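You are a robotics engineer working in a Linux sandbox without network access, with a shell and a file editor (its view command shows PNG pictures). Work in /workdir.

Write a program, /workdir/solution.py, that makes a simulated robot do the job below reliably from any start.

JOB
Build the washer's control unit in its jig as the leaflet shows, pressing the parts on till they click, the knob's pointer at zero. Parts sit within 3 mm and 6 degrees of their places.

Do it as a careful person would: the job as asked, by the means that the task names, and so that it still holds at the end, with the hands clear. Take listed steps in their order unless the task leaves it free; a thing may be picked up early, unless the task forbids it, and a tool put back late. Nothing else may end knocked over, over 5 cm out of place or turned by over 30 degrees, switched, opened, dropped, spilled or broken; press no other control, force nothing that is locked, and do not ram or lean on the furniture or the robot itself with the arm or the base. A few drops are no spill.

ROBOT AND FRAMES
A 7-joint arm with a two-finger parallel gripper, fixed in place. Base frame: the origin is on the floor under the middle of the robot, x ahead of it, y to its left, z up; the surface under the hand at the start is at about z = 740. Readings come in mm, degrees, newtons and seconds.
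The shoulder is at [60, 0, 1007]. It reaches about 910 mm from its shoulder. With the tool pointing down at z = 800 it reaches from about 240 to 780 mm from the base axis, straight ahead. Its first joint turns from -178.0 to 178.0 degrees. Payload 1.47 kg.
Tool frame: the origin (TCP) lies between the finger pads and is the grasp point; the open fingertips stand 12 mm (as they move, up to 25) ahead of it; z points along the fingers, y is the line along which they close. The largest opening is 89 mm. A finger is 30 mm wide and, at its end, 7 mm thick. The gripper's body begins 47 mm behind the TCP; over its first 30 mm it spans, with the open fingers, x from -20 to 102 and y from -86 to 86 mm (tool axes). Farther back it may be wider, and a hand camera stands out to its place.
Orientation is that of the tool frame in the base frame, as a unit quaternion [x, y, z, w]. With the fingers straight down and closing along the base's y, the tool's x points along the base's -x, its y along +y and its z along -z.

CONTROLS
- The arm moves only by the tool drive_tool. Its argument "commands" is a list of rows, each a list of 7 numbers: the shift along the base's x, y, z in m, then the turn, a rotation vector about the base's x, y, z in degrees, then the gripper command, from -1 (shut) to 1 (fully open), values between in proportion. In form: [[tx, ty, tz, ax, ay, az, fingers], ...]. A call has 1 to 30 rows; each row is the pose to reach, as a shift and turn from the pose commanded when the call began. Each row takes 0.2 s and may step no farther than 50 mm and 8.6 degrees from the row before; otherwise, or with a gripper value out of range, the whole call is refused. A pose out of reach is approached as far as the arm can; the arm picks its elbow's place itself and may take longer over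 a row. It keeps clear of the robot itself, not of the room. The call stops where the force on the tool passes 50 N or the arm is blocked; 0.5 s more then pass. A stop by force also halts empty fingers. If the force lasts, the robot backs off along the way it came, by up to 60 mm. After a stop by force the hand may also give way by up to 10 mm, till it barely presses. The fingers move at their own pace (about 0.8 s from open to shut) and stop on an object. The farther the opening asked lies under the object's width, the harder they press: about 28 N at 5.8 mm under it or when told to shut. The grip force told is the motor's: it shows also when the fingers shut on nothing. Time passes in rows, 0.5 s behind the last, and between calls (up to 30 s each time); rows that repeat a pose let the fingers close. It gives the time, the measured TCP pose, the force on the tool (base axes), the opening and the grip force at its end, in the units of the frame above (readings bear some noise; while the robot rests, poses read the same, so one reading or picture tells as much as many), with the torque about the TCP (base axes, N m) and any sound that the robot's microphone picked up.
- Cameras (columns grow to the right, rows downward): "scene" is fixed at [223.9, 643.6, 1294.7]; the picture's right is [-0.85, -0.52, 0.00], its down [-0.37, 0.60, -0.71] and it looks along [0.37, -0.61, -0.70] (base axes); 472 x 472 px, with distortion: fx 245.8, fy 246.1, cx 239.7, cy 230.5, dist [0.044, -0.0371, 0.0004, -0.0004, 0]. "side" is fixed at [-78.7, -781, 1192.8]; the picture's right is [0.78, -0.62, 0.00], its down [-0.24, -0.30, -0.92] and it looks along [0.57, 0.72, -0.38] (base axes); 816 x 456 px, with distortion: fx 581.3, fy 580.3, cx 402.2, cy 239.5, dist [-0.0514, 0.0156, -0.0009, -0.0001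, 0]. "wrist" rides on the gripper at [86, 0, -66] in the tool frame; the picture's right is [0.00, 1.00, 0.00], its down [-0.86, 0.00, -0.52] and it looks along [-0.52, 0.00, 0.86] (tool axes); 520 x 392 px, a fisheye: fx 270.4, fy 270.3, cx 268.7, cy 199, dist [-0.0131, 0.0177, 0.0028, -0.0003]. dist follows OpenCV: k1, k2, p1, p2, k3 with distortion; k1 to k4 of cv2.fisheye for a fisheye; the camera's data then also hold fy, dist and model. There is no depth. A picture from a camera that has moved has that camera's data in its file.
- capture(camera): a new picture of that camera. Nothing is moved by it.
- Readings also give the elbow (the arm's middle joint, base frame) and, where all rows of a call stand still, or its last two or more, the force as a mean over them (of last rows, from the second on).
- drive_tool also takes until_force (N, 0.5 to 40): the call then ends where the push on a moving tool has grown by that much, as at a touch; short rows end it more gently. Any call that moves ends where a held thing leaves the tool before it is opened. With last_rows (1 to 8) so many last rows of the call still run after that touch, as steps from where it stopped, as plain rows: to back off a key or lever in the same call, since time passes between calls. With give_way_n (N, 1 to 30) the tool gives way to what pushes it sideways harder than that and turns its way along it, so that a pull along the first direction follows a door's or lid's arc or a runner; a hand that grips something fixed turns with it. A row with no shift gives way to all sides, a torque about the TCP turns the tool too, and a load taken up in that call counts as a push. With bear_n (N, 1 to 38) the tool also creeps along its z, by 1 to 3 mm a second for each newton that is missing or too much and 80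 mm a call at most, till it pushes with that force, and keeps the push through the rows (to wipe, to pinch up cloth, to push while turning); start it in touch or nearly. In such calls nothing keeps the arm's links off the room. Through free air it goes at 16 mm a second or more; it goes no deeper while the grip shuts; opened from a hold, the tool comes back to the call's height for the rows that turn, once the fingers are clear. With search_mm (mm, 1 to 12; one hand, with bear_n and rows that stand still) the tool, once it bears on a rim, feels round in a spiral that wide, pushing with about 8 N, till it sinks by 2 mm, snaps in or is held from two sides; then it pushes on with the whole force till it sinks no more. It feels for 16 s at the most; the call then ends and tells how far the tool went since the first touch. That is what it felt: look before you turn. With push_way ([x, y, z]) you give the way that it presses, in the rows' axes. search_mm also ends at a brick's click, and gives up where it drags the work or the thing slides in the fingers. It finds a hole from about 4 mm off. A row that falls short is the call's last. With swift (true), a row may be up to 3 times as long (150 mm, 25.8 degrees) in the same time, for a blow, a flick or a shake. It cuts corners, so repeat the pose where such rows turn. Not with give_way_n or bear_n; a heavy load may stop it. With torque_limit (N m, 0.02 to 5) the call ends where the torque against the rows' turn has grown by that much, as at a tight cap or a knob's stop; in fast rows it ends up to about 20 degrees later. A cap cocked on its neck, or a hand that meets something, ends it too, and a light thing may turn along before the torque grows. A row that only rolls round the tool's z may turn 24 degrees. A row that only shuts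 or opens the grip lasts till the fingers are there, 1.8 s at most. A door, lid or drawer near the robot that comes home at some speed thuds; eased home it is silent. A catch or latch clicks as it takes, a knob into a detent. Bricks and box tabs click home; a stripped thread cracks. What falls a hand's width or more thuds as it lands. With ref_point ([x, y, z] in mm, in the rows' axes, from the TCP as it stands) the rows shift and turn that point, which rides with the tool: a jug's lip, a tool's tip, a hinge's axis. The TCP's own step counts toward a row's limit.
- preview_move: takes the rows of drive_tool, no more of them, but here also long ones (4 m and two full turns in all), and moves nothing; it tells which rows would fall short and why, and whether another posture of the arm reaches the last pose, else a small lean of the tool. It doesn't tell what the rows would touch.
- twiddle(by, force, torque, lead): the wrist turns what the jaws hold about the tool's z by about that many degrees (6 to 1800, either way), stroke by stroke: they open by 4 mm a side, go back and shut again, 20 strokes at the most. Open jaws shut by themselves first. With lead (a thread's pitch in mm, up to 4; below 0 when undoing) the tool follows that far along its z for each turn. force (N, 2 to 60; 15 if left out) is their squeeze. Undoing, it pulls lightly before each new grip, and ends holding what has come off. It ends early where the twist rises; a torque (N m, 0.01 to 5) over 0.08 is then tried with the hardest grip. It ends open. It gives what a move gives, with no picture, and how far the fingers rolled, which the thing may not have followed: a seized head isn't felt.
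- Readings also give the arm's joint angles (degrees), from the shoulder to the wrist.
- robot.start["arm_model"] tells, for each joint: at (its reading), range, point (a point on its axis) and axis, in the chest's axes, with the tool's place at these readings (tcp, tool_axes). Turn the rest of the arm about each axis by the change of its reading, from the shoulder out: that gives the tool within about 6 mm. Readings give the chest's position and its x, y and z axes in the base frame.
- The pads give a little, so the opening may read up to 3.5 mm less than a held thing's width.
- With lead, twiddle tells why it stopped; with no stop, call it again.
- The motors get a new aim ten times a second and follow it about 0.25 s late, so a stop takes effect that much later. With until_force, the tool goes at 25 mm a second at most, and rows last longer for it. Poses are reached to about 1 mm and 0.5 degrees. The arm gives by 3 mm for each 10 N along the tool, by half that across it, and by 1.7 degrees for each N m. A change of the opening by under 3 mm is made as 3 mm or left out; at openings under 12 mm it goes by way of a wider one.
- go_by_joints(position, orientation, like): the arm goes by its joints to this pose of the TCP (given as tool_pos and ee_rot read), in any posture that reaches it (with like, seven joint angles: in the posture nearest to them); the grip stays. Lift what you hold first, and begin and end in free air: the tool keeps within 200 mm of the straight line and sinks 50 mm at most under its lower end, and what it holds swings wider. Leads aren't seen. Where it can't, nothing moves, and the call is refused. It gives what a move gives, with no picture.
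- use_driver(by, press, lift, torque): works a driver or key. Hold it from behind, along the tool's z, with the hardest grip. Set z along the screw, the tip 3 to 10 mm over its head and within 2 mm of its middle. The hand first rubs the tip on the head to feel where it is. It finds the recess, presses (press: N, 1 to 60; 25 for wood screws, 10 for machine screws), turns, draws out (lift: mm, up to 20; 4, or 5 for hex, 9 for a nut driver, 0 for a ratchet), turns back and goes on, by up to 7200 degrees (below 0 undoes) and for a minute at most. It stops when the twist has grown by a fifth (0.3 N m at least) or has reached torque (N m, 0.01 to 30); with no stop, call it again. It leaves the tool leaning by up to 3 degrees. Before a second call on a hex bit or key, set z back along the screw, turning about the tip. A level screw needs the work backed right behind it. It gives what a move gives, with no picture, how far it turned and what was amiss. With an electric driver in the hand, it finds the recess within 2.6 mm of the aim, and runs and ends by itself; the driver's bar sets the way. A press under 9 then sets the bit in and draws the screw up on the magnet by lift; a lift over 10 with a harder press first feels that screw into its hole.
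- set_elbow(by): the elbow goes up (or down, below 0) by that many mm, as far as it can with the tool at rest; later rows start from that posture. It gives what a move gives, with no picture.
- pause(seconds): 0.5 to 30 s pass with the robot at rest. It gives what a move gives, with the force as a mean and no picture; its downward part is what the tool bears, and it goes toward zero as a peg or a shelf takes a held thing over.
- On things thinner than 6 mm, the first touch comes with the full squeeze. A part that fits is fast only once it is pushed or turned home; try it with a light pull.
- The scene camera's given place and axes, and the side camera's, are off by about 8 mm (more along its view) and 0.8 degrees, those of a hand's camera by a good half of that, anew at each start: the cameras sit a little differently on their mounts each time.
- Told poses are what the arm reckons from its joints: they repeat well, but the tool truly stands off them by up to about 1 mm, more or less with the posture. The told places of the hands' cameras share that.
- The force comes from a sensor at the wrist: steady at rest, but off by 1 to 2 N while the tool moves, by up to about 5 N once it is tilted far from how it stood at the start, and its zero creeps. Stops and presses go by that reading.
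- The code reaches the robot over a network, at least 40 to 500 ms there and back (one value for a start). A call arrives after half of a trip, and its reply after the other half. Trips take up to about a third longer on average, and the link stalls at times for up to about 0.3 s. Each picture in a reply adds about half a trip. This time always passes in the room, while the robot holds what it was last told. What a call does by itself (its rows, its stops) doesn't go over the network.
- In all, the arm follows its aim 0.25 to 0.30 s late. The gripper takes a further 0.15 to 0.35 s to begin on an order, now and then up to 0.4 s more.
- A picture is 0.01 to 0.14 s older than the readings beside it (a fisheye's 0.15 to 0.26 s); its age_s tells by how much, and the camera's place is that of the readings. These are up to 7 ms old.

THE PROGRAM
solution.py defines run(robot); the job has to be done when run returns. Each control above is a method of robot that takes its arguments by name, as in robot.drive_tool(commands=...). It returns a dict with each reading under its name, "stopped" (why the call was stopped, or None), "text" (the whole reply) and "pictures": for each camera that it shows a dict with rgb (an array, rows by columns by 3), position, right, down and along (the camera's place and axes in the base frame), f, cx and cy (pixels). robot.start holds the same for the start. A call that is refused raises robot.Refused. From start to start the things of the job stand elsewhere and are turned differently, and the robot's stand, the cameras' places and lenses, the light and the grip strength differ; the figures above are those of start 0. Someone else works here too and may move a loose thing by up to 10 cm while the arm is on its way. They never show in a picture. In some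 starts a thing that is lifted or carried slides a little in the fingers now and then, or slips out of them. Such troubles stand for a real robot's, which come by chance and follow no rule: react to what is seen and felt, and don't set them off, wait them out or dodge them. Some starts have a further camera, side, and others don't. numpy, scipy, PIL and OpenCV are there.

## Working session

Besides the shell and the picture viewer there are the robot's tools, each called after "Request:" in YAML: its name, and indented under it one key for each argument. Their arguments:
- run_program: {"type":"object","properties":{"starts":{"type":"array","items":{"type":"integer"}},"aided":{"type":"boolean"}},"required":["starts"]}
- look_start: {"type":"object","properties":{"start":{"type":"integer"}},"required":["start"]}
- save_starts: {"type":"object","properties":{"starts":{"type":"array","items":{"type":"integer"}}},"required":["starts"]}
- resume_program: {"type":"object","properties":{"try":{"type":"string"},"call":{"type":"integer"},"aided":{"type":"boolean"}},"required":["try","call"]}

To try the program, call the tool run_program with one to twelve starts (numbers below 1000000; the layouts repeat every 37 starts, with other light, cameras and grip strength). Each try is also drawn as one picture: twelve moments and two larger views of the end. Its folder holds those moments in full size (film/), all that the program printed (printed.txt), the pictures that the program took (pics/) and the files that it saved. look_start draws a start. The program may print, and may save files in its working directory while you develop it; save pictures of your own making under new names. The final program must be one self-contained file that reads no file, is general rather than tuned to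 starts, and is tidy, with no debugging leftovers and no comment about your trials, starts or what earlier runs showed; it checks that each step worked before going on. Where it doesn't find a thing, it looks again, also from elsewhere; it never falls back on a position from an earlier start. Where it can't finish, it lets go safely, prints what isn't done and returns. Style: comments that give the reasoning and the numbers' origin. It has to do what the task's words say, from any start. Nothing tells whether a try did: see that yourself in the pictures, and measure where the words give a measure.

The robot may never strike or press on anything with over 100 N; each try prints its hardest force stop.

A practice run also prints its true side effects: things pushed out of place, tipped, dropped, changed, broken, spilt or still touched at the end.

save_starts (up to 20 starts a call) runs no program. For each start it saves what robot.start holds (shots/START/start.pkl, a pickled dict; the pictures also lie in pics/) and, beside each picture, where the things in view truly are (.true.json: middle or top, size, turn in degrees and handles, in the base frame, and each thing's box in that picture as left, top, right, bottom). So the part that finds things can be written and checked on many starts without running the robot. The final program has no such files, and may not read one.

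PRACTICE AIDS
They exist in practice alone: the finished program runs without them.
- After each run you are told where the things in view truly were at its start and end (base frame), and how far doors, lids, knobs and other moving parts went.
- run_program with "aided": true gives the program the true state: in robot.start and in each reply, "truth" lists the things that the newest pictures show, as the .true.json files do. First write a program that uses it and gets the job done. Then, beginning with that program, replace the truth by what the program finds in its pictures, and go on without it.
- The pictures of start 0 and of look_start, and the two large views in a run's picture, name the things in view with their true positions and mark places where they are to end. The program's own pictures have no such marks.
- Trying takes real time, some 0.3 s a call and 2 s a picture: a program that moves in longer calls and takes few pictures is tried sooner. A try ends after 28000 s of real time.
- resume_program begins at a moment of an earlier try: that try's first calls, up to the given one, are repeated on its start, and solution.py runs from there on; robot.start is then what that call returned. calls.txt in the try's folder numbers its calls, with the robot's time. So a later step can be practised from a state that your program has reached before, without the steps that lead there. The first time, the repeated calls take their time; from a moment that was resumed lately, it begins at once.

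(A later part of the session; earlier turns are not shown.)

Request:
run_program:
  starts: [0,3,6,7,10,11,12,13]
  aided: true

```text
start 0: the program ran to its end; ended at 850 s after 532 calls; force stops 0; side effects: none; picture: runs/018_start0/film.png
truly, at the start (base frame, mm): unit housing middle [369.0, 383.0, 748.0], turned -81.0 degrees; circuit board middle [633.0, 288.0, 750.0], turned -90.0 degrees; purple capacitor middle [289.0, -95.0, 749.0], turned -39.0 degrees; selector switch middle [383.0, -198.0, 751.0], turned -52.0 degrees; display module middle [331.0, -402.0, 748.0], turned 121.0 degrees; buzzer middle [374.0, -265.0, 748.0], turned 59.0 degrees; relay middle [277.0, 116.0, 748.0], turned 42.0 degrees; relay middle [512.0, -169.0, 748.0], turned 64.0 degrees; relay middle [549.0, -402.0, 748.0], turned -109.0 degrees; fascia middle [520.0, 349.0, 753.0], turned -78.0 degrees; display bezel middle [443.0, -296.0, 744.0], turned -121.0 degrees; dial ring middle [314.0, -34.0, 744.0], turned 108.0 degrees; programme knob middle [459.0, -219.0, 752.0], turned 119.0 degrees; red button cap middle [431.0, -166.0, 746.0], turned -44.0 degrees; grey button cap middle [582.0, -118.0, 746.0], turned -96.0 degrees; grey button cap middle [313.0, 19.0, 746.0], turned -167.0 degrees
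truly, at the end (base frame, mm): unit housing middle [455.0, 50.0, 759.0], turned -90.0 degrees; circuit board middle [455.0, 41.0, 767.0], turned -90.0 degrees; purple capacitor middle [455.0, 150.0, 768.0], turned -115.0 degrees; selector switch middle [455.0, 115.0, 777.0], turned 0.0 degrees; display module middle [455.0, 41.0, 768.0], turned -90.0 degrees; buzzer middle [455.0, 3.0, 767.0], turned 179.0 degrees; relay middle [454.0, -45.0, 768.0], turned 90.0 degrees; relay middle [455.0, -21.0, 768.0], turned 90.0 degrees; relay middle [454.0, -69.0, 768.0], turned -91.0 degrees; fascia middle [455.0, 41.0, 776.0], turned -90.0 degrees; display bezel middle [455.0, 41.0, 787.0], turned 89.0 degrees; dial ring middle [455.0, 115.0, 787.0], turned 16.0 degrees; programme knob middle [455.0, 115.0, 795.0], turned -90.0 degrees; red button cap middle [455.0, 155.0, 788.0], turned -74.0 degrees; grey button cap middle [455.0, -49.0, 788.0], turned -166.0 degrees; grey button cap middle [455.0, -5.0, 788.0], turned -77.0 degrees

start 3: the program ran to its end; ended at 698 s after 440 calls; force stops 0; side effects: none; picture: runs/018_start3/film.png
truly, at the start (base frame, mm): unit housing middle [428.0, 497.0, 748.0], turned -78.0 degrees; circuit board middle [533.0, 459.0, 750.0], turned -91.0 degrees; purple capacitor middle [705.0, 137.0, 749.0], turned -167.0 degrees; selector switch middle [397.0, 127.0, 751.0], turned -164.0 degrees; display module middle [695.0, 73.0, 748.0], turned 133.0 degrees; buzzer middle [506.0, -182.0, 748.0], turned 77.0 degrees; relay middle [449.0, 190.0, 748.0], turned -92.0 degrees; relay middle [530.0, -99.0, 748.0], turned 34.0 degrees; relay middle [613.0, -78.0, 748.0], turned -44.0 degrees; fascia middle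 [662.0, 430.0, 753.0], turned -112.0 degrees; display bezel middle [448.0, -130.0, 744.0], turned 180.0 degrees; dial ring middle [575.0, -372.0, 744.0], turned 77.0 degrees; programme knob middle [425.0, 66.0, 752.0], turned 113.0 degrees; red button cap middle [650.0, 255.0, 746.0], turned 92.0 degrees; grey button cap middle [370.0, -37.0, 746.0], turned 104.0 degrees; grey button cap middle [742.0, -166.0, 746.0], turned -50.0 degrees
truly, at the end (base frame, mm): unit housing middle [555.0, 150.0, 759.0], turned -90.0 degrees; circuit board middle [555.0, 140.0, 767.0], turned -90.0 degrees; purple capacitor middle [556.0, 249.0, 768.0], turned 14.0 degrees; selector switch middle [556.0, 214.0, 777.0], turned 0.0 degrees; display module middle [555.0, 140.0, 768.0], turned 90.0 degrees; buzzer middle [555.0, 102.0, 767.0], turned 168.0 degrees; relay middle [555.0, 78.0, 768.0], turned -90.0 degrees; relay middle [555.0, 54.0, 768.0], turned 90.0 degrees; relay middle [555.0, 30.0, 768.0], turned 90.0 degrees; fascia middle [555.0, 140.0, 776.0], turned -90.0 degrees; display bezel middle [555.0, 140.0, 787.0], turned -90.0 degrees; dial ring middle [555.0, 214.0, 787.0], turned 16.0 degrees; programme knob middle [556.0, 214.0, 795.0], turned -91.0 degrees; red button cap middle [555.0, 254.0, 788.0], turned -28.0 degrees; grey button cap middle [555.0, 72.0, 788.0], turned -167.0 degrees; grey button cap middle [555.0, 50.0, 788.0], turned 55.0 degrees

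start 6: the program ran to its end; ended at 805 s after 525 calls; force stops 0; side effects: none; picture: runs/018_start6/film.png
truly, at the start (base frame, mm): unit housing middle [84.0, 478.0, 748.0], turned -41.0 degrees; circuit board middle [117.0, 636.0, 750.0], turned 143.0 degrees; purple capacitor middle [427.0, 454.0, 749.0], turned -83.0 degrees; selector switch middle [313.0, 248.0, 751.0], turned 49.0 degrees; display module middle [590.0, 41.0, 748.0], turned 50.0 degrees; buzzer middle [347.0, 200.0, 748.0], turned -168.0 degrees; relay middle [404.0, 174.0, 748.0], turned 152.0 degrees; relay middle [709.0, 375.0, 748.0], turned -87.0 degrees; relay middle [633.0, 160.0, 748.0], turned -93.0 degrees; fascia middle [439.0, 571.0, 753.0], turned 143.0 degrees; display bezel middle [579.0, 185.0, 744.0], turned -132.0 degrees; dial ring middle [742.0, 303.0, 744.0], turned -2.0 degrees; programme knob middle [468.0, 182.0, 752.0], turned -150.0 degrees; red button cap middle [624.0, 461.0, 746.0], turned 173.0 degrees; grey button cap middle [657.0, 316.0, 746.0], turned -147.0 degrees; grey button cap middle [527.0, 93.0, 746.0], turned 21.0 degrees
truly, at the end (base frame, mm): unit housing middle [393.0, 393.0, 759.0], turned -45.0 degrees; circuit board middle [400.0, 386.0, 767.0], turned -45.0 degrees; purple capacitor middle [323.0, 463.0, 768.0], turned -59.0 degrees; selector switch middle [348.0, 439.0, 777.0], turned 45.0 degrees; display module middle [400.0, 386.0, 768.0], turned -45.0 degrees; buzzer middle [426.0, 359.0, 767.0], turned -78.0 degrees; relay middle [443.0, 342.0, 768.0], turned 134.0 degrees; relay middle [460.0, 325.0, 768.0], turned 134.0 degrees; relay middle [477.0, 308.0, 768.0], turned 135.0 degrees; fascia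 middle [399.0, 386.0, 776.0], turned -45.0 degrees; display bezel middle [399.0, 386.0, 787.0], turned -45.0 degrees; dial ring middle [347.0, 439.0, 787.0], turned 178.0 degrees; programme knob middle [348.0, 439.0, 795.0], turned -45.0 degrees; red button cap middle [319.0, 467.0, 788.0], turned 31.0 degrees; grey button cap middle [448.0, 338.0, 788.0], turned -42.0 degrees; grey button cap middle [463.0, 323.0, 788.0], turned 142.0 degrees

start 7: the program ran to its end; ended at 706 s after 451 calls; force stops 0; side effects: none; picture: runs/018_start7/film.png
truly, at the start (base frame, mm): unit housing middle [118.0, 399.0, 748.0], turned -51.0 degrees; circuit board middle [131.0, 562.0, 750.0], turned -45.0 degrees; purple capacitor middle [444.0, 60.0, 749.0], turned -125.0 degrees; selector switch middle [311.0, 234.0, 751.0], turned -37.0 degrees; display module middle [506.0, 123.0, 748.0], turned -24.0 degrees; buzzer middle [689.0, 89.0, 748.0], turned 34.0 degrees; relay middle [798.0, 245.0, 748.0], turned -127.0 degrees; relay middle [256.0, 178.0, 748.0], turned 105.0 degrees; relay middle [493.0, -25.0, 748.0], turned 94.0 degrees; fascia middle [296.0, 718.0, 753.0], turned -109.0 degrees; display bezel middle [382.0, 156.0, 744.0], turned -25.0 degrees; dial ring middle [498.0, 422.0, 744.0], turned 62.0 degrees; programme knob middle [648.0, 158.0, 752.0], turned 49.0 degrees; red button cap middle [641.0, 222.0, 746.0], turned 61.0 degrees; grey button cap middle [526.0, 40.0, 746.0], turned 48.0 degrees; grey button cap middle [669.0, 284.0, 746.0], turned -69.0 degrees
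truly, at the end (base frame, mm): unit housing middle [357.0, 358.0, 759.0], turned -45.0 degrees; circuit board middle [364.0, 351.0, 767.0], turned -45.0 degrees; purple capacitor middle [287.0, 429.0, 768.0], turned 173.0 degrees; selector switch middle [312.0, 404.0, 777.0], turned 135.0 degrees; display module middle [364.0, 351.0, 768.0], turned 135.0 degrees; buzzer middle [391.0, 324.0, 767.0], turned 153.0 degrees; relay middle [441.0, 273.0, 768.0], turned -45.0 degrees; relay middle [408.0, 307.0, 768.0], turned 134.0 degrees; relay middle [425.0, 290.0, 768.0], turned 135.0 degrees; fascia middle [364.0, 351.0, 776.0], turned -45.0 degrees; display bezel middle [364.0, 351.0, 787.0], turned 135.0 degrees; dial ring middle [312.0, 403.0, 787.0], turned -30.0 degrees; programme knob middle [312.0, 404.0, 795.0], turned -45.0 degrees; red button cap middle [284.0, 432.0, 788.0], turned -15.0 degrees; grey button cap middle [412.0, 302.0, 788.0], turned 168.0 degrees; grey button cap middle [396.0, 318.0, 788.0], turned 65.0 degrees

start 10: the program ran to its end; ended at 464 s after 338 calls; force stops 0; side effects: none; picture: runs/018_start10/film.png
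truly, at the start (base frame, mm): unit housing middle [296.0, 332.0, 748.0], turned -85.0 degrees; circuit board middle [434.0, 314.0, 750.0], turned -84.0 degrees; purple capacitor middle [299.0, 35.0, 749.0], turned 15.0 degrees; selector switch middle [589.0, -138.0, 751.0], turned 150.0 degrees; display module middle [408.0, -434.0, 748.0], turned 150.0 degrees; buzzer middle [407.0, -186.0, 748.0], turned 55.0 degrees; relay middle [355.0, -209.0, 748.0], turned -35.0 degrees; relay middle [412.0, -357.0, 748.0], turned -90.0 degrees; relay middle [349.0, -62.0, 748.0], turned -16.0 degrees; fascia middle [543.0, 299.0, 753.0], turned -85.0 degrees; display bezel middle [526.0, -415.0, 744.0], turned 148.0 degrees; dial ring middle [289.0, -317.0, 744.0], turned 43.0 degrees; programme knob middle [582.0, -317.0, 752.0], turned -43.0 degrees; red button cap middle [331.0, -131.0, 746.0], turned 95.0 degrees; grey button cap middle [462.0, -253.0, 746.0], turned -29.0 degrees; grey button cap middle [541.0, -164.0, 746.0], turned -130.0 degrees
truly, at the end (base frame, mm): unit housing middle [455.0, -1.0, 759.0], turned -90.0 degrees; circuit board middle [434.0, 314.0, 750.0], turned -84.0 degrees; purple capacitor middle [299.0, 35.0, 749.0], turned 15.0 degrees; selector switch middle [589.0, -138.0, 751.0], turned 150.0 degrees; display module middle [408.0, -434.0, 748.0], turned 150.0 degrees; buzzer middle [407.0, -186.0, 748.0], turned 55.0 degrees; relay middle [355.0, -209.0, 748.0], turned -35.0 degrees; relay middle [412.0, -357.0, 748.0], turned -90.0 degrees; relay middle [349.0, -62.0, 748.0], turned -16.0 degrees; fascia middle [543.0, 299.0, 753.0], turned -85.0 degrees; display bezel middle [526.0, -415.0, 744.0], turned 148.0 degrees; dial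 ring middle [289.0, -317.0, 744.0], turned 43.0 degrees; programme knob middle [582.0, -317.0, 752.0], turned -43.0 degrees; red button cap middle [331.0, -131.0, 746.0], turned 95.0 degrees; grey button cap middle [462.0, -253.0, 746.0], turned -29.0 degrees; grey button cap middle [541.0, -164.0, 746.0], turned -130.0 degrees
Stopped: the housing could not be picked up. Not fitted: housing, circuit board, capacitor, selector switch, display module, buzzer, relay, relay, relay, fascia, dial ring, display bezel, programme knob, red cap, grey cap, grey cap, grey cap, green cap

start 11: the program ran to its end; ended at 940 s after 550 calls; force stops 0; side effects: none; picture: runs/018_start11/film.png
truly, at the start (base frame, mm): unit housing middle [147.0, 505.0, 748.0], turned -28.0 degrees; circuit board middle [116.0, 722.0, 750.0], turned -52.0 degrees; purple capacitor middle [666.0, 531.0, 749.0], turned -91.0 degrees; selector switch middle [722.0, 82.0, 751.0], turned 8.0 degrees; display module middle [580.0, 202.0, 748.0], turned 157.0 degrees; buzzer middle [521.0, 115.0, 748.0], turned -148.0 degrees; relay middle [547.0, 324.0, 748.0], turned 104.0 degrees; relay middle [482.0, 503.0, 748.0], turned -44.0 degrees; relay middle [312.0, 397.0, 748.0], turned 53.0 degrees; fascia middle [236.0, 788.0, 753.0], turned 116.0 degrees; display bezel middle [453.0, 294.0, 744.0], turned 155.0 degrees; dial ring middle [786.0, 332.0, 744.0], turned 29.0 degrees; programme knob middle [572.0, 513.0, 752.0], turned -90.0 degrees; red button cap middle [598.0, 314.0, 746.0], turned 38.0 degrees; grey button cap middle [385.0, 370.0, 746.0], turned -178.0 degrees; grey button cap middle [608.0, 456.0, 746.0], turned 88.0 degrees
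truly, at the end (base frame, mm): unit housing middle [357.0, 497.0, 759.0], turned -45.0 degrees; circuit board middle [364.0, 490.0, 767.0], turned -45.0 degrees; purple capacitor middle [287.0, 567.0, 768.0], turned 112.0 degrees; selector switch middle [312.0, 542.0, 777.0], turned 135.0 degrees; display module middle [364.0, 490.0, 768.0], turned -45.0 degrees; buzzer middle [391.0, 463.0, 767.0], turned -38.0 degrees; relay middle [442.0, 412.0, 768.0], turned 134.0 degrees; relay middle [425.0, 429.0, 768.0], turned -44.0 degrees; relay middle [408.0, 446.0, 768.0], turned 135.0 degrees; fascia middle [364.0, 491.0, 776.0], turned -45.0 degrees; display bezel middle [364.0, 491.0, 787.0], turned -45.0 degrees; dial ring middle [312.0, 543.0, 787.0], turned -171.0 degrees; programme knob middle [312.0, 542.0, 795.0], turned -45.0 degrees; red button cap middle [284.0, 571.0, 788.0], turned -52.0 degrees; grey button cap middle [412.0, 442.0, 788.0], turned -96.0 degrees; grey button cap middle [428.0, 427.0, 788.0], turned 20.0 degrees

start 12: the program ran to its end; ended at 809 s after 496 calls; force stops 0; side effects: none; picture: runs/018_start12/film.png
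truly, at the start (base frame, mm): unit housing middle [58.0, 476.0, 748.0], turned 123.0 degrees; circuit board middle [132.0, 559.0, 750.0], turned -42.0 degrees; purple capacitor middle [276.0, 229.0, 749.0], turned 4.0 degrees; selector switch middle [254.0, 308.0, 751.0], turned -139.0 degrees; display module middle [680.0, 147.0, 748.0], turned 139.0 degrees; buzzer middle [580.0, 142.0, 748.0], turned 155.0 degrees; relay middle [362.0, 76.0, 748.0], turned -166.0 degrees; relay middle [760.0, 49.0, 748.0], turned -62.0 degrees; relay middle [463.0, 39.0, 748.0], turned -40.0 degrees; fascia middle [227.0, 613.0, 753.0], turned -51.0 degrees; display bezel middle [541.0, -61.0, 744.0], turned -140.0 degrees; dial ring middle [392.0, 172.0, 744.0], turned 49.0 degrees; programme knob middle [449.0, 93.0, 752.0], turned -145.0 degrees; red button cap middle [319.0, 271.0, 746.0], turned 67.0 degrees; grey button cap middle [600.0, 114.0, 746.0], turned -150.0 degrees; grey button cap middle [617.0, 69.0, 746.0], turned 29.0 degrees
truly, at the end (base frame, mm): unit housing middle [393.0, 322.0, 759.0], turned -45.0 degrees; circuit board middle [400.0, 316.0, 767.0], turned -45.0 degrees; purple capacitor middle [323.0, 393.0, 768.0], turned -40.0 degrees; selector switch middle [348.0, 368.0, 777.0], turned 44.0 degrees; display module middle [400.0, 316.0, 768.0], turned -45.0 degrees; buzzer middle [427.0, 289.0, 767.0], turned -174.0 degrees; relay middle [444.0, 272.0, 768.0], turned -45.0 degrees; relay middle [478.0, 238.0, 768.0], turned -45.0 degrees; relay middle [461.0, 255.0, 768.0], turned -46.0 degrees; fascia middle [399.0, 316.0, 776.0], turned -45.0 degrees; display bezel middle [399.0, 316.0, 787.0], turned -45.0 degrees; dial ring middle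 [347.0, 368.0, 787.0], turned 169.0 degrees; programme knob middle [348.0, 368.0, 795.0], turned -45.0 degrees; red button cap middle [319.0, 396.0, 788.0], turned 172.0 degrees; grey button cap middle [448.0, 267.0, 788.0], turned -30.0 degrees; grey button cap middle [463.0, 252.0, 788.0], turned 149.0 degrees

start 13: the program ran to its end; ended at 824 s after 532 calls; force stops 0; side effects: none; picture: runs/018_start13/film.png
truly, at the start (base frame, mm): unit housing middle [58.0, 547.0, 748.0], turned -50.0 degrees; circuit board middle [164.0, 620.0, 750.0], turned 152.0 degrees; purple capacitor middle [351.0, 188.0, 749.0], turned -100.0 degrees; selector switch middle [651.0, 156.0, 751.0], turned -93.0 degrees; display module middle [712.0, 51.0, 748.0], turned 54.0 degrees; buzzer middle [423.0, 100.0, 748.0], turned -39.0 degrees; relay middle [497.0, 159.0, 748.0], turned 24.0 degrees; relay middle [356.0, 324.0, 748.0], turned -137.0 degrees; relay middle [589.0, 372.0, 748.0], turned 140.0 degrees; fascia middle [195.0, 785.0, 753.0], turned 140.0 degrees; display bezel middle [834.0, 117.0, 744.0], turned 53.0 degrees; dial ring middle [819.0, 357.0, 744.0], turned -27.0 degrees; programme knob middle [544.0, 258.0, 752.0], turned -167.0 degrees; red button cap middle [460.0, 501.0, 746.0], turned -6.0 degrees; grey button cap middle [752.0, 150.0, 746.0], turned 73.0 degrees; grey button cap middle [643.0, 27.0, 746.0], turned 92.0 degrees
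truly, at the end (base frame, mm): unit housing middle [393.0, 393.0, 759.0], turned -45.0 degrees; circuit board middle [399.0, 387.0, 767.0], turned -45.0 degrees; purple capacitor middle [323.0, 464.0, 768.0], turned -145.0 degrees; selector switch middle [347.0, 439.0, 777.0], turned -135.0 degrees; display module middle [399.0, 387.0, 768.0], turned -45.0 degrees; buzzer middle [426.0, 360.0, 767.0], turned 42.0 degrees; relay middle [477.0, 309.0, 768.0], turned 135.0 degrees; relay middle [443.0, 343.0, 768.0], turned -45.0 degrees; relay middle [460.0, 326.0, 768.0], turned 135.0 degrees; fascia middle [400.0, 386.0, 776.0], turned -45.0 degrees; display bezel middle [400.0, 386.0, 787.0], turned 135.0 degrees; dial ring middle [347.0, 439.0, 787.0], turned -30.0 degrees; programme knob middle [347.0, 439.0, 795.0], turned -44.0 degrees; red button cap middle [319.0, 467.0, 788.0], turned -111.0 degrees; grey button cap middle [448.0, 338.0, 788.0], turned 57.0 degrees; grey button cap middle [463.0, 323.0, 788.0], turned -148.0 degrees
```

```bash
cd /workdir; python3 dev/ev.py '018_*'
```

```text
## 018_start0  849.3 c532 v105 END 699.13 41.92
   selector  |  214.6 c139 v30 touch [0.03 0.21 4.5 ] [-0. 0.16 -0.28] (-0.10 0.40 0.10) False 22.10
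   display m |  243.1 c158 v33 touch [-0.41 0.14 3.8 ] [ 0. 0. -0.17] (-0.60 0.30 0.20) False 22.10
   buzzer 38 |  270.0 c176 v36 touch [-0.95 0.04 3.7 ] [-0.24 0.08 -0.12] (-0.30 0.30 0.20) False 12.90
   relay 62 |  297.8 c194 v39 touch [-0.12 0.26 3.7 ] [ 0.08 -0.08 -0.26] (-0.20 0.40 0.20) False 18.80
   relay 110 |  349.5 c228 !! the held thing left the tool; the commanded pose is now the measured one ['heard: thud'] 0.0
   relay 110 |  349.5 c228 v44 DROPPED [ 535.74 -210.11 882.91] [[455.7 40.2 739.9]]
   relay 110 |  357.4 c234 v46 looked round (<relay [ 551.8 -241.6] 79 b=0.66>)
   relay 110 |  390.2 c256 v52 touch [-0.68 0.29 5.4 ] [-0.08 0.08 -0.28] (-0.10 0.20 0.50) False 18.80
   relay 110 |  401.1 c258 !! stopped in row 3: it sank and bears again, or is held from two sides; the commanded pose is now the measured one [] 18.8
   relay 110 |  401.1 c258 v52 search [ 3.63 -0.17 2.6 ] [ 1.3 -1.13 1.5 ] (-0.50 -0.60 2.00) False 18.80
   display b |  489.1 c313 v61 truth in tool display bezel [-0.51 0.2 1.67] 0.00 0
   display b |  501.1 c317 !! stopped in row 3: it sank and bears again, or is held from two sides; the commanded pose is now the measured one [] 28.1
   display b |  501.1 c317 v62 search [ 1.51 -1.75 3.2 ] [-0.49 -0.32 0.77] (-0.20 -0.10 1.30) False 28.10
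## 018_start10  463.3 c337 v105 END 393.12 59.79
   housing 0 |  92.2 c61 v16 descent stopped [ 0.22 0.13 -10.73]
   housing 0 |  103.6 c72 v19 looked round (<housing [289.8 249.5] -85 b=0.67>)
   housing 0 |  103.6 c72 v19 seen housing None None
   housing 0 |  114.5 c79 v20 truth in tool unit housing [ 1.73 -0.07 0.07] -0.51 0
   housing 0 |  120.6 c82 !! stopped in row 4: the held thing left the tool; the commanded pose is now the measured one [] 6.4
   housing 0 |  120.6 c82 v21 DROPPED [455.2 -11.61 781.76] [[455.3 -11.4 739.9]]
   housing 0 |  128.9 c89 v23 looked round ()
   housing 0 |  163.1 c122 v34 !! REFUSED it found no way there; nothing moved [ 189.84 -306.21 984.99] [-66.99 -39.69 0. 152.29 0.01 53.41 0.01] [-34.7 -8.4 -4. 148
   housing 0 |  232.9 c160 v46 refitted <housing [545.2 298.6] -84 b=0.00> 0.12
   housing 0 |  239.9 c166 v48 looked round (<housing [542.9 302.7] 96 b=0.24>)
   housing 0 |  239.9 c166 v48 seen housing None None
   housing 0 |  244.8 c169 v49 refitted <housing [546.3 302.2] 95 b=0.00> 0.13
   housing 0 |  251.6 c175 v51 looked round (<housing [543.2 302.6] 96 b=0.24>)
## 018_start11  940.0 c550 v90 END 762.96 50.25
   housing 0 |  106.1 c68 v18 SLID? 5.21 0.50
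   circuit b |  187.9 c115 v25 truth in tool circuit board [ 1.27 -0.22 -1.88] 0.19 0
   circuit b |  196.7 c119 v26 truth in tool circuit board [ 1.72 -0.15 -1.8 ] 0.03 0
   circuit b |  196.7 c119 v27 SLID 3.60 0.31
   buzzer 38 |  396.9 c233 v42 NOTE bad grip
   relay 86 |  481.2 c287 v51 touch [-0.88 0.95 4. ] [-0.15 -0.06 0.16] (-0.80 -0.10 0.20) False 19.20
   relay 86 |  485.6 c289 !! stopped in row 3: it sank and bears again, or is held from two sides; the commanded pose is now the measured one [] 19.2
   relay 86 |  485.6 c289 v51 search [-0.38 -0.67 0.1 ] [ 0.21 -0.09 -0.57] (-0.90 0.10 1.40) True 19.20
   grey cap  |  845.5 c495 v82 touch [0.01 0.49 4.6 ] [-0.04 -0.11 0.05] (-0.90 -0.60 0.90) False 13.90
   green cap |  932.4 c544 v89 touch [-0.13 0.54 4.3 ] [-0.04 -0.11 -0.12] (-0.90 0.00 1.20) False 13.90
## 018_start12  808.5 c495 v93 END 699.75 41.83
   selector  |  212.4 c139 v30 !! REFUSED it found no way there; nothing moved [214.52 486.16 889.95] [ 94.85 31.95 0. 100.18 -53.3 87.72 137.66] [ 66. 0.1 7.5 138.2
   relay 62 |  363.8 c220 v42 touch [0.45 0.83 4.2 ] [-0.06 0.15 -0.24] (0.50 -0.70 0.00) False 18.90
   grey cap  |  604.3 c370 v67 SLID? -2.55 0.73
   grey cap  |  653.6 c399 v73 touch [-0.15 0.3 3.8 ] [0.04 0.11 0.2 ] (0.50 -1.30 0.10) False 13.70
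   green cap |  800.9 c489 v92 touch [0.11 0.69 4.4 ] [-0.27 0.24 0.09] (0.90 -1.90 0.40) False 14.10
## 018_start13  823.4 c531 v95 END 693.61 50.53
   circuit b |  119.4 c86 v22 SLID 1.70 0.01
   selector  |  170.1 c120 v27 !! REFUSED it found no way there; nothing moved [589.04 110.19 890.48] [ -9.76 36.62 0. 92.68 53.94 88.73 -134.88] [ 4.2 28.5 1.2 94.9
   fascia 0 |  384.6 c253 !! stopped in row 4: the held thing left the tool; the commanded pose is now the measured one [] 0.0
   fascia 0 |  384.6 c253 v48 DROPPED [194.52 785.75 867. ] [[399.3 386. 740.5]]
   fascia 0 |  393.3 c259 v50 looked round (<fascia [192.9 785.2] 139 b=0.76>)
   fascia 0 |  439.0 c286 v54 truth in tool fascia [ 0.27 -0.21 3.11] 0.03 0
   fascia 0 |  439.0 c286 v55 SLID 2.51 0.10
   green cap |  768.6 c493 v85 DROPPED [477.74 307.28 869.02] [[399.3 386. 740.5]]
   green cap |  770.7 c494 !! the held thing left the tool; the commanded pose is now the measured one [] 0.0
   green cap |  774.5 c496 !! None ['heard: thud'] 88.9
   green cap |  774.5 c497 v86 looked round (<green cap [635.3 168.7] 0 b=0.75>)
   green cap |  816.5 c525 v94 touch [-0.07 0.1 3.7 ] [-0.02 0.26 0.07] (0.70 -0.10 0.20) False 14.00
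## 018_start3  697.5 c439 v77 END 607.92 35.17
   circuit b |  122.4 c87 v22 SLID 1.53 0.45
   selector  |  200.9 c134 v28 !! REFUSED it found no way there; nothing moved [431.68 272.67 890.9 ] [ 55.23 40.77 0. 83.97 -35.4 107.35 147.37] [ 28.5 -2.5 6.3 134
   display m |  291.4 c178 v34 touch [0.5 0.48 3.7 ] [ 0. -0.16 -0.11] (-0.70 -0.70 0.00) False 21.80
   display m |  295.4 c180 !! stopped in row 3: it sank and bears again, or is held from two sides; the commanded pose is now the measured one [] 21.8
   display m |  295.4 c180 v34 search [-0.79 -1.93 0.1 ] [0.08 0.08 0.05] (-0.20 -0.60 0.10) True 21.80
   buzzer 38 |  319.9 c197 v37 touch [ 0.94 0.53 12.2 ] [-0.08 0.08 -0.36] (-0.40 -0.40 0.50) False 12.90
   buzzer 38 |  332.0 c199 !! stopped in row 3: it sank and bears again, or is held from two sides; the commanded pose is now the measured one [] 12.9
   buzzer 38 |  332.0 c199 v37 search [-2.05 -0.59 -0.1 ] [ 0.01 -2.59 -0.44] (0.10 -0.40 0.60) True 12.90
   fascia 0 |  421.9 c261 v48 refitted <fascia [661.9 431.1] -111 b=0.47> 0.47
   fascia 0 |  455.7 c283 v52 SLID 2.41 0.51
   grey cap  |  636.3 c397 v70 touch [0.25 0.54 4.8 ] [ 0.08 -0.08 0.1 ] (-0.30 -0.70 0.00) False 13.70
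   green cap |  689.9 c433 v76 touch [-0.16 0.69 4.5 ] [ 0.08 -0.08 -0.01] (-0.50 -0.70 0.40) False 13.70
## 018_start6  805.2 c525 v90 END 659.69 42.11
   housing 0 |  98.3 c68 v18 SLID 1.51 0.11
   circuit b |  125.6 c87 v22 SLID 1.58 0.06
   display m |  284.4 c186 v35 NOTE bad grip
   display m |  307.4 c202 v37 truth in tool display module [-1.96 0.01 5.12] 0.03 2
   display m |  310.6 c204 v38 touch [-0.72 0.26 9.5 ] [-0.04 0.51 0.12] (0.30 -0.10 0.80) False 22.00
   display m |  316.8 c206 !! stopped in row 3: it sank and bears again, or is held from two sides; the commanded pose is now the measured one [] 22.0
   display m |  316.8 c206 v38 search [3.67 0.27 5.3 ] [ 0.15 -2.05 -0.1 ] (0.30 -0.60 1.20) True 22.00
   buzzer 38 |  341.2 c223 v41 touch [0.17 0.67 3.7 ] [ 0.11 -0.04 -0.06] (-0.30 -0.60 0.90) False 12.80
   relay 110 |  444.5 c290 v50 truth in tool relay [ 0.52 -0.42 2.41] -0.59 0
   relay 110 |  444.5 c290 v51 SLID? 2.78 0.71
## 018_start7  706.2 c450 v77 END 596.06 36.01
   capacitor |  157.3 c107 v25 touch [0.34 0.17 3.7 ] [0.04 0.11 0.1 ] (0.00 0.00 0.60) False 16.10
   selector  |  195.9 c133 v28 !! REFUSED it found no way there; nothing moved [356.65 205.37 890.3 ] [ 4.96 11.31 0. 130.34 47.9 86.02 -148.58] [ 38. -31.7 2.4 166.
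   selector  |  257.4 c155 v30 touch [-0.44 -0.32 4.1 ] [-0.04 -0.11 -0.02] (0.20 0.10 0.50) False 22.00
   fascia 0 |  436.9 c272 v48 refitted <fascia [296.8 719.8] -109 b=0.49> 0.49
   red cap - |  592.2 c372 v64 touch [-0.75 0.17 3.9 ] [ 0.19 0.17 -0.14] (-0.20 -0.70 1.30) False 13.60
   green cap |  699.0 c444 v76 touch [-0.11 0.73 4.5 ] [ 0.06 -0.15 0.01] (0.00 -0.40 1.10) False 13.60
```

```bash
cd /workdir; sed -n '/c61 /,/c89 /p' runs/018_start10/log.txt | cut -c1-170; echo; grep -B6 -A3 "DROPPED" runs/018_start13/log.txt runs/018_start0/log.txt -h | cut -c1-170; sed -n '75,84p' runs/018_start10/calls.txt | cut -c1-220;  sed -n '488,496p' runs/018_start13/calls.txt | cut -c1-220; sed -n '224,230p' runs/018_start0/calls.txt | cut -c1-220
```

```text
  92.2 c61 v16 descent stopped [  0.22   0.13 -10.73]
 103.6 c72 v19 looked round (<housing [289.8 249.5] -85 b=0.67>)
 103.6 c72 v19 seen housing None None
 108.1 c75 v20 refitted <housing [289.9 249.9] -85 b=0.68> 0.68
 108.1 c75 v20 seen housing <housing [289.9 249.9] -85 b=0.68> (<seat yaw -85 lean 0/0> None)
 114.5 c78 v20 gripped 59.20 59.40 28.00 [0.21 0.21 0.07]
 114.5 c79 v20    truth in tool unit housing [ 1.73 -0.07  0.07] -0.51 0
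 114.5 c79 v21 held [-0.91 -0.    1.11] [ 0.   -0.71 -0.  ] 0.57
 120.6 c82 !! stopped in row 4: the held thing left the tool; the commanded pose is now the measured one [] 6.4
 120.6 c82 v21 DROPPED [455.2  -11.61 781.76] [[455.3 -11.4 739.9]]
 128.9 c89 v23 looked round ()

 375.8 c248 v47 refitted <fascia [194.7 785.6] 140 b=0.51> 0.51
 375.8 c248 v47 seen fascia <fascia [194.7 785.6] 140 b=0.51> (<shift yaw -45 lean 36/6> ([[139.3 564.6 740.5]] [[139.3 564.6 740.5]]))
 382.7 c251 v47 gripped 60.30 59 28.20 [-0.22  0.32 -0.5 ]
 382.7 c252 v47    truth in tool fascia [-0.5  -0.58 -0.38] 0.04 0
 382.7 c252 v48 held [ 0.54 -0.   -1.11] [ 0.   -0.39 -0.  ] 0.83
 384.6 c253 !! stopped in row 4: the held thing left the tool; the commanded pose is now the measured one [] 0.0
 384.6 c253 v48 DROPPED [194.52 785.75 867.  ] [[399.3 386.  740.5]]
 393.3 c259 v50 looked round (<fascia [192.9 785.2] 139 b=0.76>)
 400.1 c262 v51 refitted <fascia [192.5 784.2] 139 b=0.51> 0.51
 400.1 c262 v51 seen fascia <fascia [192.5 784.2] 139 b=0.51> (<shift yaw -45 lean 28/7> ([[139.3 564.6 740.5]] [[139.3 564.6 740.5]]))
--
 750.3 c481 v83 unloaded [-0.31 -0.21 -0.2 ] [-0.55 -0.14  0.28] (0.20 0.10 1.00) True 13.50
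 755.0 c485 v84 base fascia [-0.93  0.29] -0.02 0.70
 755.0 c485 v84 inspected [-0.45 -0.02] -0.00 0.62 True
 755.0 c485 v84 ===== green cap 112
 759.5 c488 v85 seen green cap <green cap [633.3 396. ] 0 b=0.68> (<seat yaw -45 lean 0/0> None)
 764.9 c491 v85 gripped 13.50 14.10 28.10 [0.15 0.02 0.5 ]
 768.6 c493 v85 DROPPED [477.74 307.28 869.02] [[399.3 386.  740.5]]
 770.7 c494 !! the held thing left the tool; the commanded pose is now the measured one [] 0.0
 774.5 c496 !! None ['heard: thud'] 88.9
 774.5 c497 v86 looked round (<green cap [635.3 168.7] 0 b=0.75>)
--
 335.9 c220 v43 base circuit board [1.18 0.47] 0.27 0.75
 335.9 c220 v43 inspected [-0.51 -0.63] -0.62 0.56 True
 335.9 c220 v43 ===== relay 110
 340.4 c223 v44 seen relay <relay [ 550.2 -401.5] 70 b=0.85> (<seat yaw -110 lean 0/0> None)
 346.4 c226 v44 gripped 18.80 19 28.00 [ 0.31  0.35 -0.02]
 349.5 c228 !! the held thing left the tool; the commanded pose is now the measured one ['heard: thud'] 0.0
 349.5 c228 v44 DROPPED [ 535.74 -210.11  882.91] [[455.7  40.2 739.9]]
 357.4 c234 v46 looked round (<relay [ 551.8 -241.6] 79 b=0.66>)
 371.4 c244 v50 examined 3 <relay [ 551.4 -241.7] 80 b=0.80>
 375.7 c247 v51 seen relay <relay [ 551.4 -241.8] 79 b=0.79> (<seat yaw -101 lean 0/0> None)
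--
 598.0 c378 v72 base fascia [-0.58 -0.63] 0.05 0.66
 598.0 c378 v72 inspected [-0.21  0.07] 0.00 0.73 True
 598.0 c378 v72 ===== grey cap 68
 602.8 c381 v73 seen grey cap <grey cap [ 582.6 -117.8] 0 b=0.59> (<seat yaw -180 lean 0/0> None)
 608.8 c384 v73 gripped 13.90 14.10 27.90 [-0.17 -0.01 -0.1 ]
 612.8 c386 !! the held thing left the tool; the commanded pose is now the measured one ['heard: thud'] 0.0
 612.8 c386 v73 DROPPED [474.76 -37.61 870.82] [[455.7  40.2 739.9]]
 620.3 c392 v75 looked round (<grey cap [556.7 -43.9] 0 b=0.44> <grey cap [560.5 -64.4] -143 LYING b=0.46>)
 634.2 c402 v79 refitted <grey cap [557.4 -44.4] 0 b=0.74> 0.74
 634.2 c402 v79 examined 3 <grey cap [557.4 -44.4] 0 b=0.74>
75 108.3 s capture
76 110.0 s drive_tool
77 112.5 s drive_tool
78 114.5 s drive_tool
79 114.7 s capture
80 116.6 s drive_tool
81 118.7 s go_by_joints
82 120.6 s drive_tool
83 122.2 s drive_tool
84 124.8 s go_by_joints
488 759.6 s capture
489 761.2 s drive_tool
490 763.5 s drive_tool
491 764.9 s drive_tool
492 766.5 s drive_tool
493 768.6 s go_by_joints
494 770.7 s go_by_joints
495 772.3 s go_by_joints
496 774.5 s drive_tool
224 342.5 s drive_tool
225 344.9 s drive_tool
226 346.4 s drive_tool
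227 347.9 s drive_tool
228 349.5 s go_by_joints
229 352.5 s go_by_joints
230 354.6 s drive_tool
```

```bash
cd /workdir && grep -A14 "===== relay 110" runs/018_start0/log.txt | tail -1 >/dev/null; sed -n '/c234 /,/=====/p' runs/018_start0/log.txt | cut -c1-170; echo; sed -n '/===== display bezel/,/===== prog/p' runs/018_start0/log.txt | cut -c1-170; echo; sed -n '/===== display mod/,/===== buzz/p' runs/018_start6/log.txt | cut -c1-170;  sed -n '/===== buzz/,/===== relay/p' runs/018_start3/log.txt | cut -c1-170
```

```text
 357.4 c234 v46 looked round (<relay [ 551.8 -241.6] 79 b=0.66>)
 371.4 c244 v50 examined 3 <relay [ 551.4 -241.7] 80 b=0.80>
 375.7 c247 v51 seen relay <relay [ 551.4 -241.8] 79 b=0.79> (<seat yaw -101 lean 0/0> None)
 382.1 c250 v51 gripped 19.10 19 27.40 [-0.04  0.03  0.08]
 386.7 c254 v51    truth in tool relay [-0.18  0.26  1.22] -0.32 0
 386.7 c254 v52 base circuit board [0.91 0.25] 0.37 0.73
 386.7 c254 v52 held [1.02 0.42 0.  ] [0.   0.   0.55] 0.77
 390.2 c256 v52 touch [-0.68  0.29  5.4 ] [-0.08  0.08 -0.28] (-0.10 0.20 0.50) False 18.80
 391.9 c257 v52 light [-0.58  0.6   5.  ] [ 0.24 -0.08 -0.28] (-0.30 1.10 12.50) False 18.80
 401.1 c258 !! stopped in row 3: it sank and bears again, or is held from two sides; the commanded pose is now the measured one [] 18.8
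 401.1 c258 v52 search [ 3.63 -0.17  2.6 ] [ 1.3  -1.13  1.5 ] (-0.50 -0.60 2.00) False 18.80
 402.8 c259 v52 press [ 3.12 -0.07  1.2 ] [ 0.57 -0.89  1.42] (-2.40 0.50 24.50) True 18.80
 404.0 c260 v52 unloaded [ 3.13 -0.17  1.5 ] [ 0.49 -0.81  1.34] (-0.90 0.10 1.70) True 18.80
 409.0 c264 v53 base housing [-0.85  0.42] 0.07 0.56
 409.0 c264 v53 base circuit board [-1.16  0.86] 0.03 0.73
 409.0 c264 v53 inspected [ 0.19 -0.39] -1.50 0.64 True
 409.0 c264 v53 ===== fascia 0

 470.4 c303 v60 ===== display bezel 0
 475.9 c306 v61 seen display bezel <display bezel [ 443.9 -296.4] 59 b=0.67> (<seat yaw 59 lean 0/0> None)
 481.9 c309 v61 gripped 28.10 27.70 27.70 [0.02 0.33 0.32]
 489.1 c313 v61    truth in tool display bezel [-0.51  0.2   1.67] 0.00 0
 489.1 c313 v62 base fascia [-0.47  0.22] -0.04 0.67
 489.1 c313 v62 held [1.06 0.39 0.  ] [-0.  -0.   1.1] 0.58
 492.6 c315 v62 touch [-0.09 -0.45  3.3 ] [ 0.08 -0.08 -0.37] (0.00 0.20 0.40) False 28.10
 494.3 c316 v62 light [-0.19 -0.05  3.  ] [-0.24  0.08 -0.2 ] (1.50 0.30 9.90) False 28.10
 501.1 c317 !! stopped in row 3: it sank and bears again, or is held from two sides; the commanded pose is now the measured one [] 28.1
 501.1 c317 v62 search [ 1.51 -1.75  3.2 ] [-0.49 -0.32  0.77] (-0.20 -0.10 1.30) False 28.10
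 502.8 c318 v62 press [ 0.81 -0.55  1.9 ] [-0.49 -0.    0.53] (-2.30 0.40 24.50) True 28.10
 503.9 c319 v62 unloaded [ 1.01 -0.85  2.  ] [-0.32 -0.    0.44] (-1.30 -0.30 1.70) True 28.10
 508.6 c323 v63 base fascia [-1.03  0.84] 0.12 0.67
 508.6 c323 v63 inspected [0.44 0.09] -0.32 0.66 True
 508.6 c323 v63 ===== programme knob -74

 272.8 c180 v34 ===== display module 0
 278.2 c183 v35 seen display module <display module [589.4  39.9] 50 b=0.70> (<seat yaw 50 lean 0/0> None)
 284.4 c186 v35 gripped 0.00 21.70 22.50 [-0.06 -0.14  0.1 ]
 284.4 c186 v35 NOTE bad grip
 290.7 c192 v36 seen display module <display module [506.   29.6] 48 b=0.74> (<seat yaw 48 lean 0/0> None)
 293.6 c195 v37 seen display module <display module [505.9  29.7] 47 b=0.70> (<seat yaw 47 lean 0/0> None)
 299.5 c198 v37 gripped 22.00 21.70 27.80 [ 0.13 -0.15 -0.  ]
 307.4 c202 v37    truth in tool display module [-1.96  0.01  5.12] 0.03 2
 307.4 c202 v38 base circuit board [-0.98  1.  ] -0.05 0.75
 307.4 c202 v38 held [ 1.65 -0.03  0.  ] [ 0.  -0.  -0.3] 0.58
 310.6 c204 v38 touch [-0.72  0.26  9.5 ] [-0.04  0.51  0.12] (0.30 -0.10 0.80) False 22.00
 312.2 c205 v38 light [-0.72  1.11  9.6 ] [-0.12  0.92  0.01] (0.30 0.50 11.90) False 22.00
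 316.8 c206 !! stopped in row 3: it sank and bears again, or is held from two sides; the commanded pose is now the measured one [] 22.0
 316.8 c206 v38 search [3.67 0.27 5.3 ] [ 0.15 -2.05 -0.1 ] (0.30 -0.60 1.20) True 22.00
 318.0 c207 v38 unloaded [3.6  0.48 5.3 ] [ 0.15 -2.05 -0.1 ] (0.50 -0.20 0.80) True 22.00
 322.2 c211 v39 base housing [-1.38  0.14] 0.03 0.61
 322.2 c211 v39 base circuit board [-1.6   0.57] 0.05 0.74
 322.2 c211 v39 inspected [0.21 0.12] 0.39 0.74 True
 322.2 c211 v39 ===== buzzer 38
 300.9 c185 v35 ===== buzzer 38
 305.3 c188 v36 seen buzzer <buzzer [ 507.2 -181.2] 0 b=0.73> (<seat yaw -180 lean 0/0> None)
 312.1 c191 v36 gripped 12.90 12.60 27.70 [ 0.18  0.22 -0.06]
 316.9 c195 v36    truth in tool buzzer [-0.65  0.06  1.15] -0.16 0
 316.9 c195 v37 base circuit board [-1.78  0.04] 0.03 0.80
 316.9 c195 v37 held [-0.75  0.93 -0.  ] [ 0. -0. -0.] 0.65
 319.9 c197 v37 touch [ 0.94  0.53 12.2 ] [-0.08  0.08 -0.36] (-0.40 -0.40 0.50) False 12.90
 321.6 c198 v37 light [ 0.64  1.03 11.7 ] [-0.16  0.49 -0.28] (0.00 -0.50 11.50) False 12.90
 332.0 c199 !! stopped in row 3: it sank and bears again, or is held from two sides; the commanded pose is now the measured one [] 12.9
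 332.0 c199 v37 search [-2.05 -0.59 -0.1 ] [ 0.01 -2.59 -0.44] (0.10 -0.40 0.60) True 12.90
 333.1 c200 v37 unloaded [-2.05 -0.49 -0.1 ] [ 0.01 -2.59 -0.44] (0.00 -0.70 -0.30) True 12.90
 337.9 c204 v38 base housing [-0.08  0.56] 0.12 0.55
 337.9 c204 v38 base circuit board [0.25 0.44] 0.06 0.70
 337.9 c204 v38 inspected [-0.53 -0.14] -0.00 0.63 True
 337.9 c204 v38 ===== relay 62
```

```bash
cd /workdir && for f in runs/01[458]_*/log.txt; do awk -v f=$f '/=====/{p=$5" "$6} /gripped/{g=$1;c=$2;n++} /DROPPED/{print f,p,"grip",g,c,"drop",$1,$2,$5,$6,$7,$8,$9,$10,$11}' $f; done | sed 's/runs.//;s/.log.txt//'; for f in runs/01[458]_*/log.txt; do echo -n "$(echo $f | cut -d/ -f2):$(grep -c gripped $f)/$(grep 'truth in tool' $f | python3 -c "
import sys,re
print(sum(float(re.search(r'\[(.*?)\]',l).group(1).split()[2])>2.3 for l in sys.stdin))") "; done; cat dev/exp.py | head -60
```

```text
014_start0 display bezel grip 458.5 c307 drop 462.3 c310 [ 465.54 -242.16 869.66]   
015_start2 display bezel grip 705.3 c445 drop 708.7 c448 [660.33 339.47 867.75]    
015_start2 programme knob grip 753.2 c477 drop 757.0 c480 [482.28 384.39 866.8 ]   
015_start5 housing 0 grip 88.0 c63 drop 89.8 c65 [107.44 441.07 872.35]    
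018_start0 relay 110 grip 346.4 c226 drop 349.5 c228 [ 535.74 -210.11 882.91] [[455.7 40.2 739.9]]
018_start0 grey cap grip 608.8 c384 drop 612.8 c386 [474.76 -37.61 870.82] [[455.7 40.2 739.9]] 
018_start10 housing 0 grip 114.5 c78 drop 120.6 c82 [455.2 -11.61 781.76] [[455.3 -11.4 739.9]] 
018_start13 fascia 0 grip 382.7 c251 drop 384.6 c253 [194.52 785.75 867. ] [[399.3 386. 740.5]]
018_start13 green cap grip 764.9 c491 drop 768.6 c493 [477.74 307.28 869.02] [[399.3 386. 740.5]] 
014_start0:14/1 014_start1:23/1 015_start2:27/7 015_start3:1/0 015_start4:24/0 015_start5:27/1 015_start6:2/1 015_start7:11/0 015_start8:21/0 015_start9:22/3 018_start0:24/0 018_start10:1/0 018_start11:29/0 018_start12:22/0 018_start13:26/1 018_start3:21/0 018_start6:26/2 018_start7:22/0 
_rests=rests
def rests(kind): return [(a,b,c if c==1 else .3) for a,b,c in _rests(kind)]
def _truth(b,point):
    r=b.arm.robot.capture(camera='wrist'); b.arm.calls+=1; T=r.get('truth') or []; T=T['things'] if isinstance(T,dict) else T
    t=min(T,key=lambda t:np.linalg.norm(np.array(t['centre'])[:2]-point[:2]),default=None)
    b.say('TRUTH',t and (t['name'],np.array(t['centre'])-point,t['tilt'],t['size']))
def flip_all(b):
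    arm,planner=b.arm,b.planner
    for kind in (RED_CAP,CAPACITOR,BUZZER,RELAY,DISPLAY,KNOB,BEZEL,RING,GREY_CAP):
        b.say('=====',kind.name)
        try:
            thing=b.find(kind); plan=planner.plan(thing,arm.joints); arm.open_to(plan[0].opening)
            b.travel(planner.hover(plan[0].tool)); thing=b.look_again(thing)
            thing.frame=thing.frame@shift(z=kind.size[2]+kind.points[:,2].min())@spin(x=180)
            for _ in range(4):
                if thing.upright: break
                plan=planner.plan(thing,arm.joints); arm.open_to(plan[0].opening); b.travel(planner.hover(plan[0].tool)); v=b.look()
                for _ in range(2): thing.frame,s=fit(v,kind.shape,thing.frame,(6,6,0,0,0,0 if kind.round and abs(thing.frame[2,2])>.9 else 12))
                grasp,place=planner.plan(thing,arm.joints); b.say('flip',thing,s,grasp,grasp.swing); _truth(b,thing.middle)
                b.travel(planner.hover(grasp.tool))
                if not b.grip(thing,grasp): break
                thing=b.lay_down(*place)
            arm.open_to(50); bearing=b.kinematics.bearing(thing.middle)
            for yaw,h in ((0,150),(120,90)):
                b.travel(hand(thing.middle+h*UP,bearing+yaw)); b.look(); b.say('VIEW',kind.name,thing.middle)
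            _truth(b,thing.middle); thing.belief=0
        except (Dropped,TypeError,AttributeError,Stuck) as e: b.held=None; b.say('EXC',repr(e))
def drop_all(b):
    arm,planner=b.arm,b.planner; rng=np.random.default_rng(int(b.bench.jig[0,3]))
    for kind in (RED_CAP,CAPACITOR,BUZZER,RELAY,RELAY,RELAY,DISPLAY,KNOB,BEZEL,RING,GREY_CAP,GREY_CAP,GREY_CAP,GREEN_CAP):
        b.say('=====',kind.name)
        try:
            b.fetch(kind); thing=b.carried(); p=planner.resting_place(thing,Grasp(arm.tool,b.grasp.width,'shift'))[0]
            tool=planner.raised(p@inverse(b.held.frame)); d=direction(b.kinematics.bearing(tool[:3,3])+rng.choice((-90,90))); step=rng.uniform(15,48)
            b.travel(shift(*(-6*step*d))@tool); b.held=arm.load=None
            rows=[[*(k*step*d/1000),0,0,0,-1 if k<2 else 1] for k in range(1,8)]
            arm.note(arm.robot.drive_tool(commands=[[float(x) for x in r] for r in rows])); arm.aim=arm.tool
            b.say('let fall at',step*5,tool[:3,3]); b.look_round(kind,tool[:3,3])
            r=arm.robot.capture(camera='scene'); arm.calls+=1; T=r['truth']; T=T['things'] if isinstance(T,dict) else T
            for t in T:
                if kind.name.split()[-1] in t['name']: b.say('TRUTH',t['name'],np.array(t['centre'])-tool[:3,3],t['tilt'])
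            for t in b.bench.things:
                if t.kind is kind and gap(t.frame,tool)<200 and not t.upright: t.belief=0
        except (Dropped,TypeError,AttributeError,Stuck) as e: b.held=None; b.say('EXC',repr(e))
def _run(robot):
    b=Builder(robot); b.survey()
    (flip_all if round(robot.start['tool_pos'][0]) in FLIP else drop_all)(b)
FLIP=(379,380,462)
```

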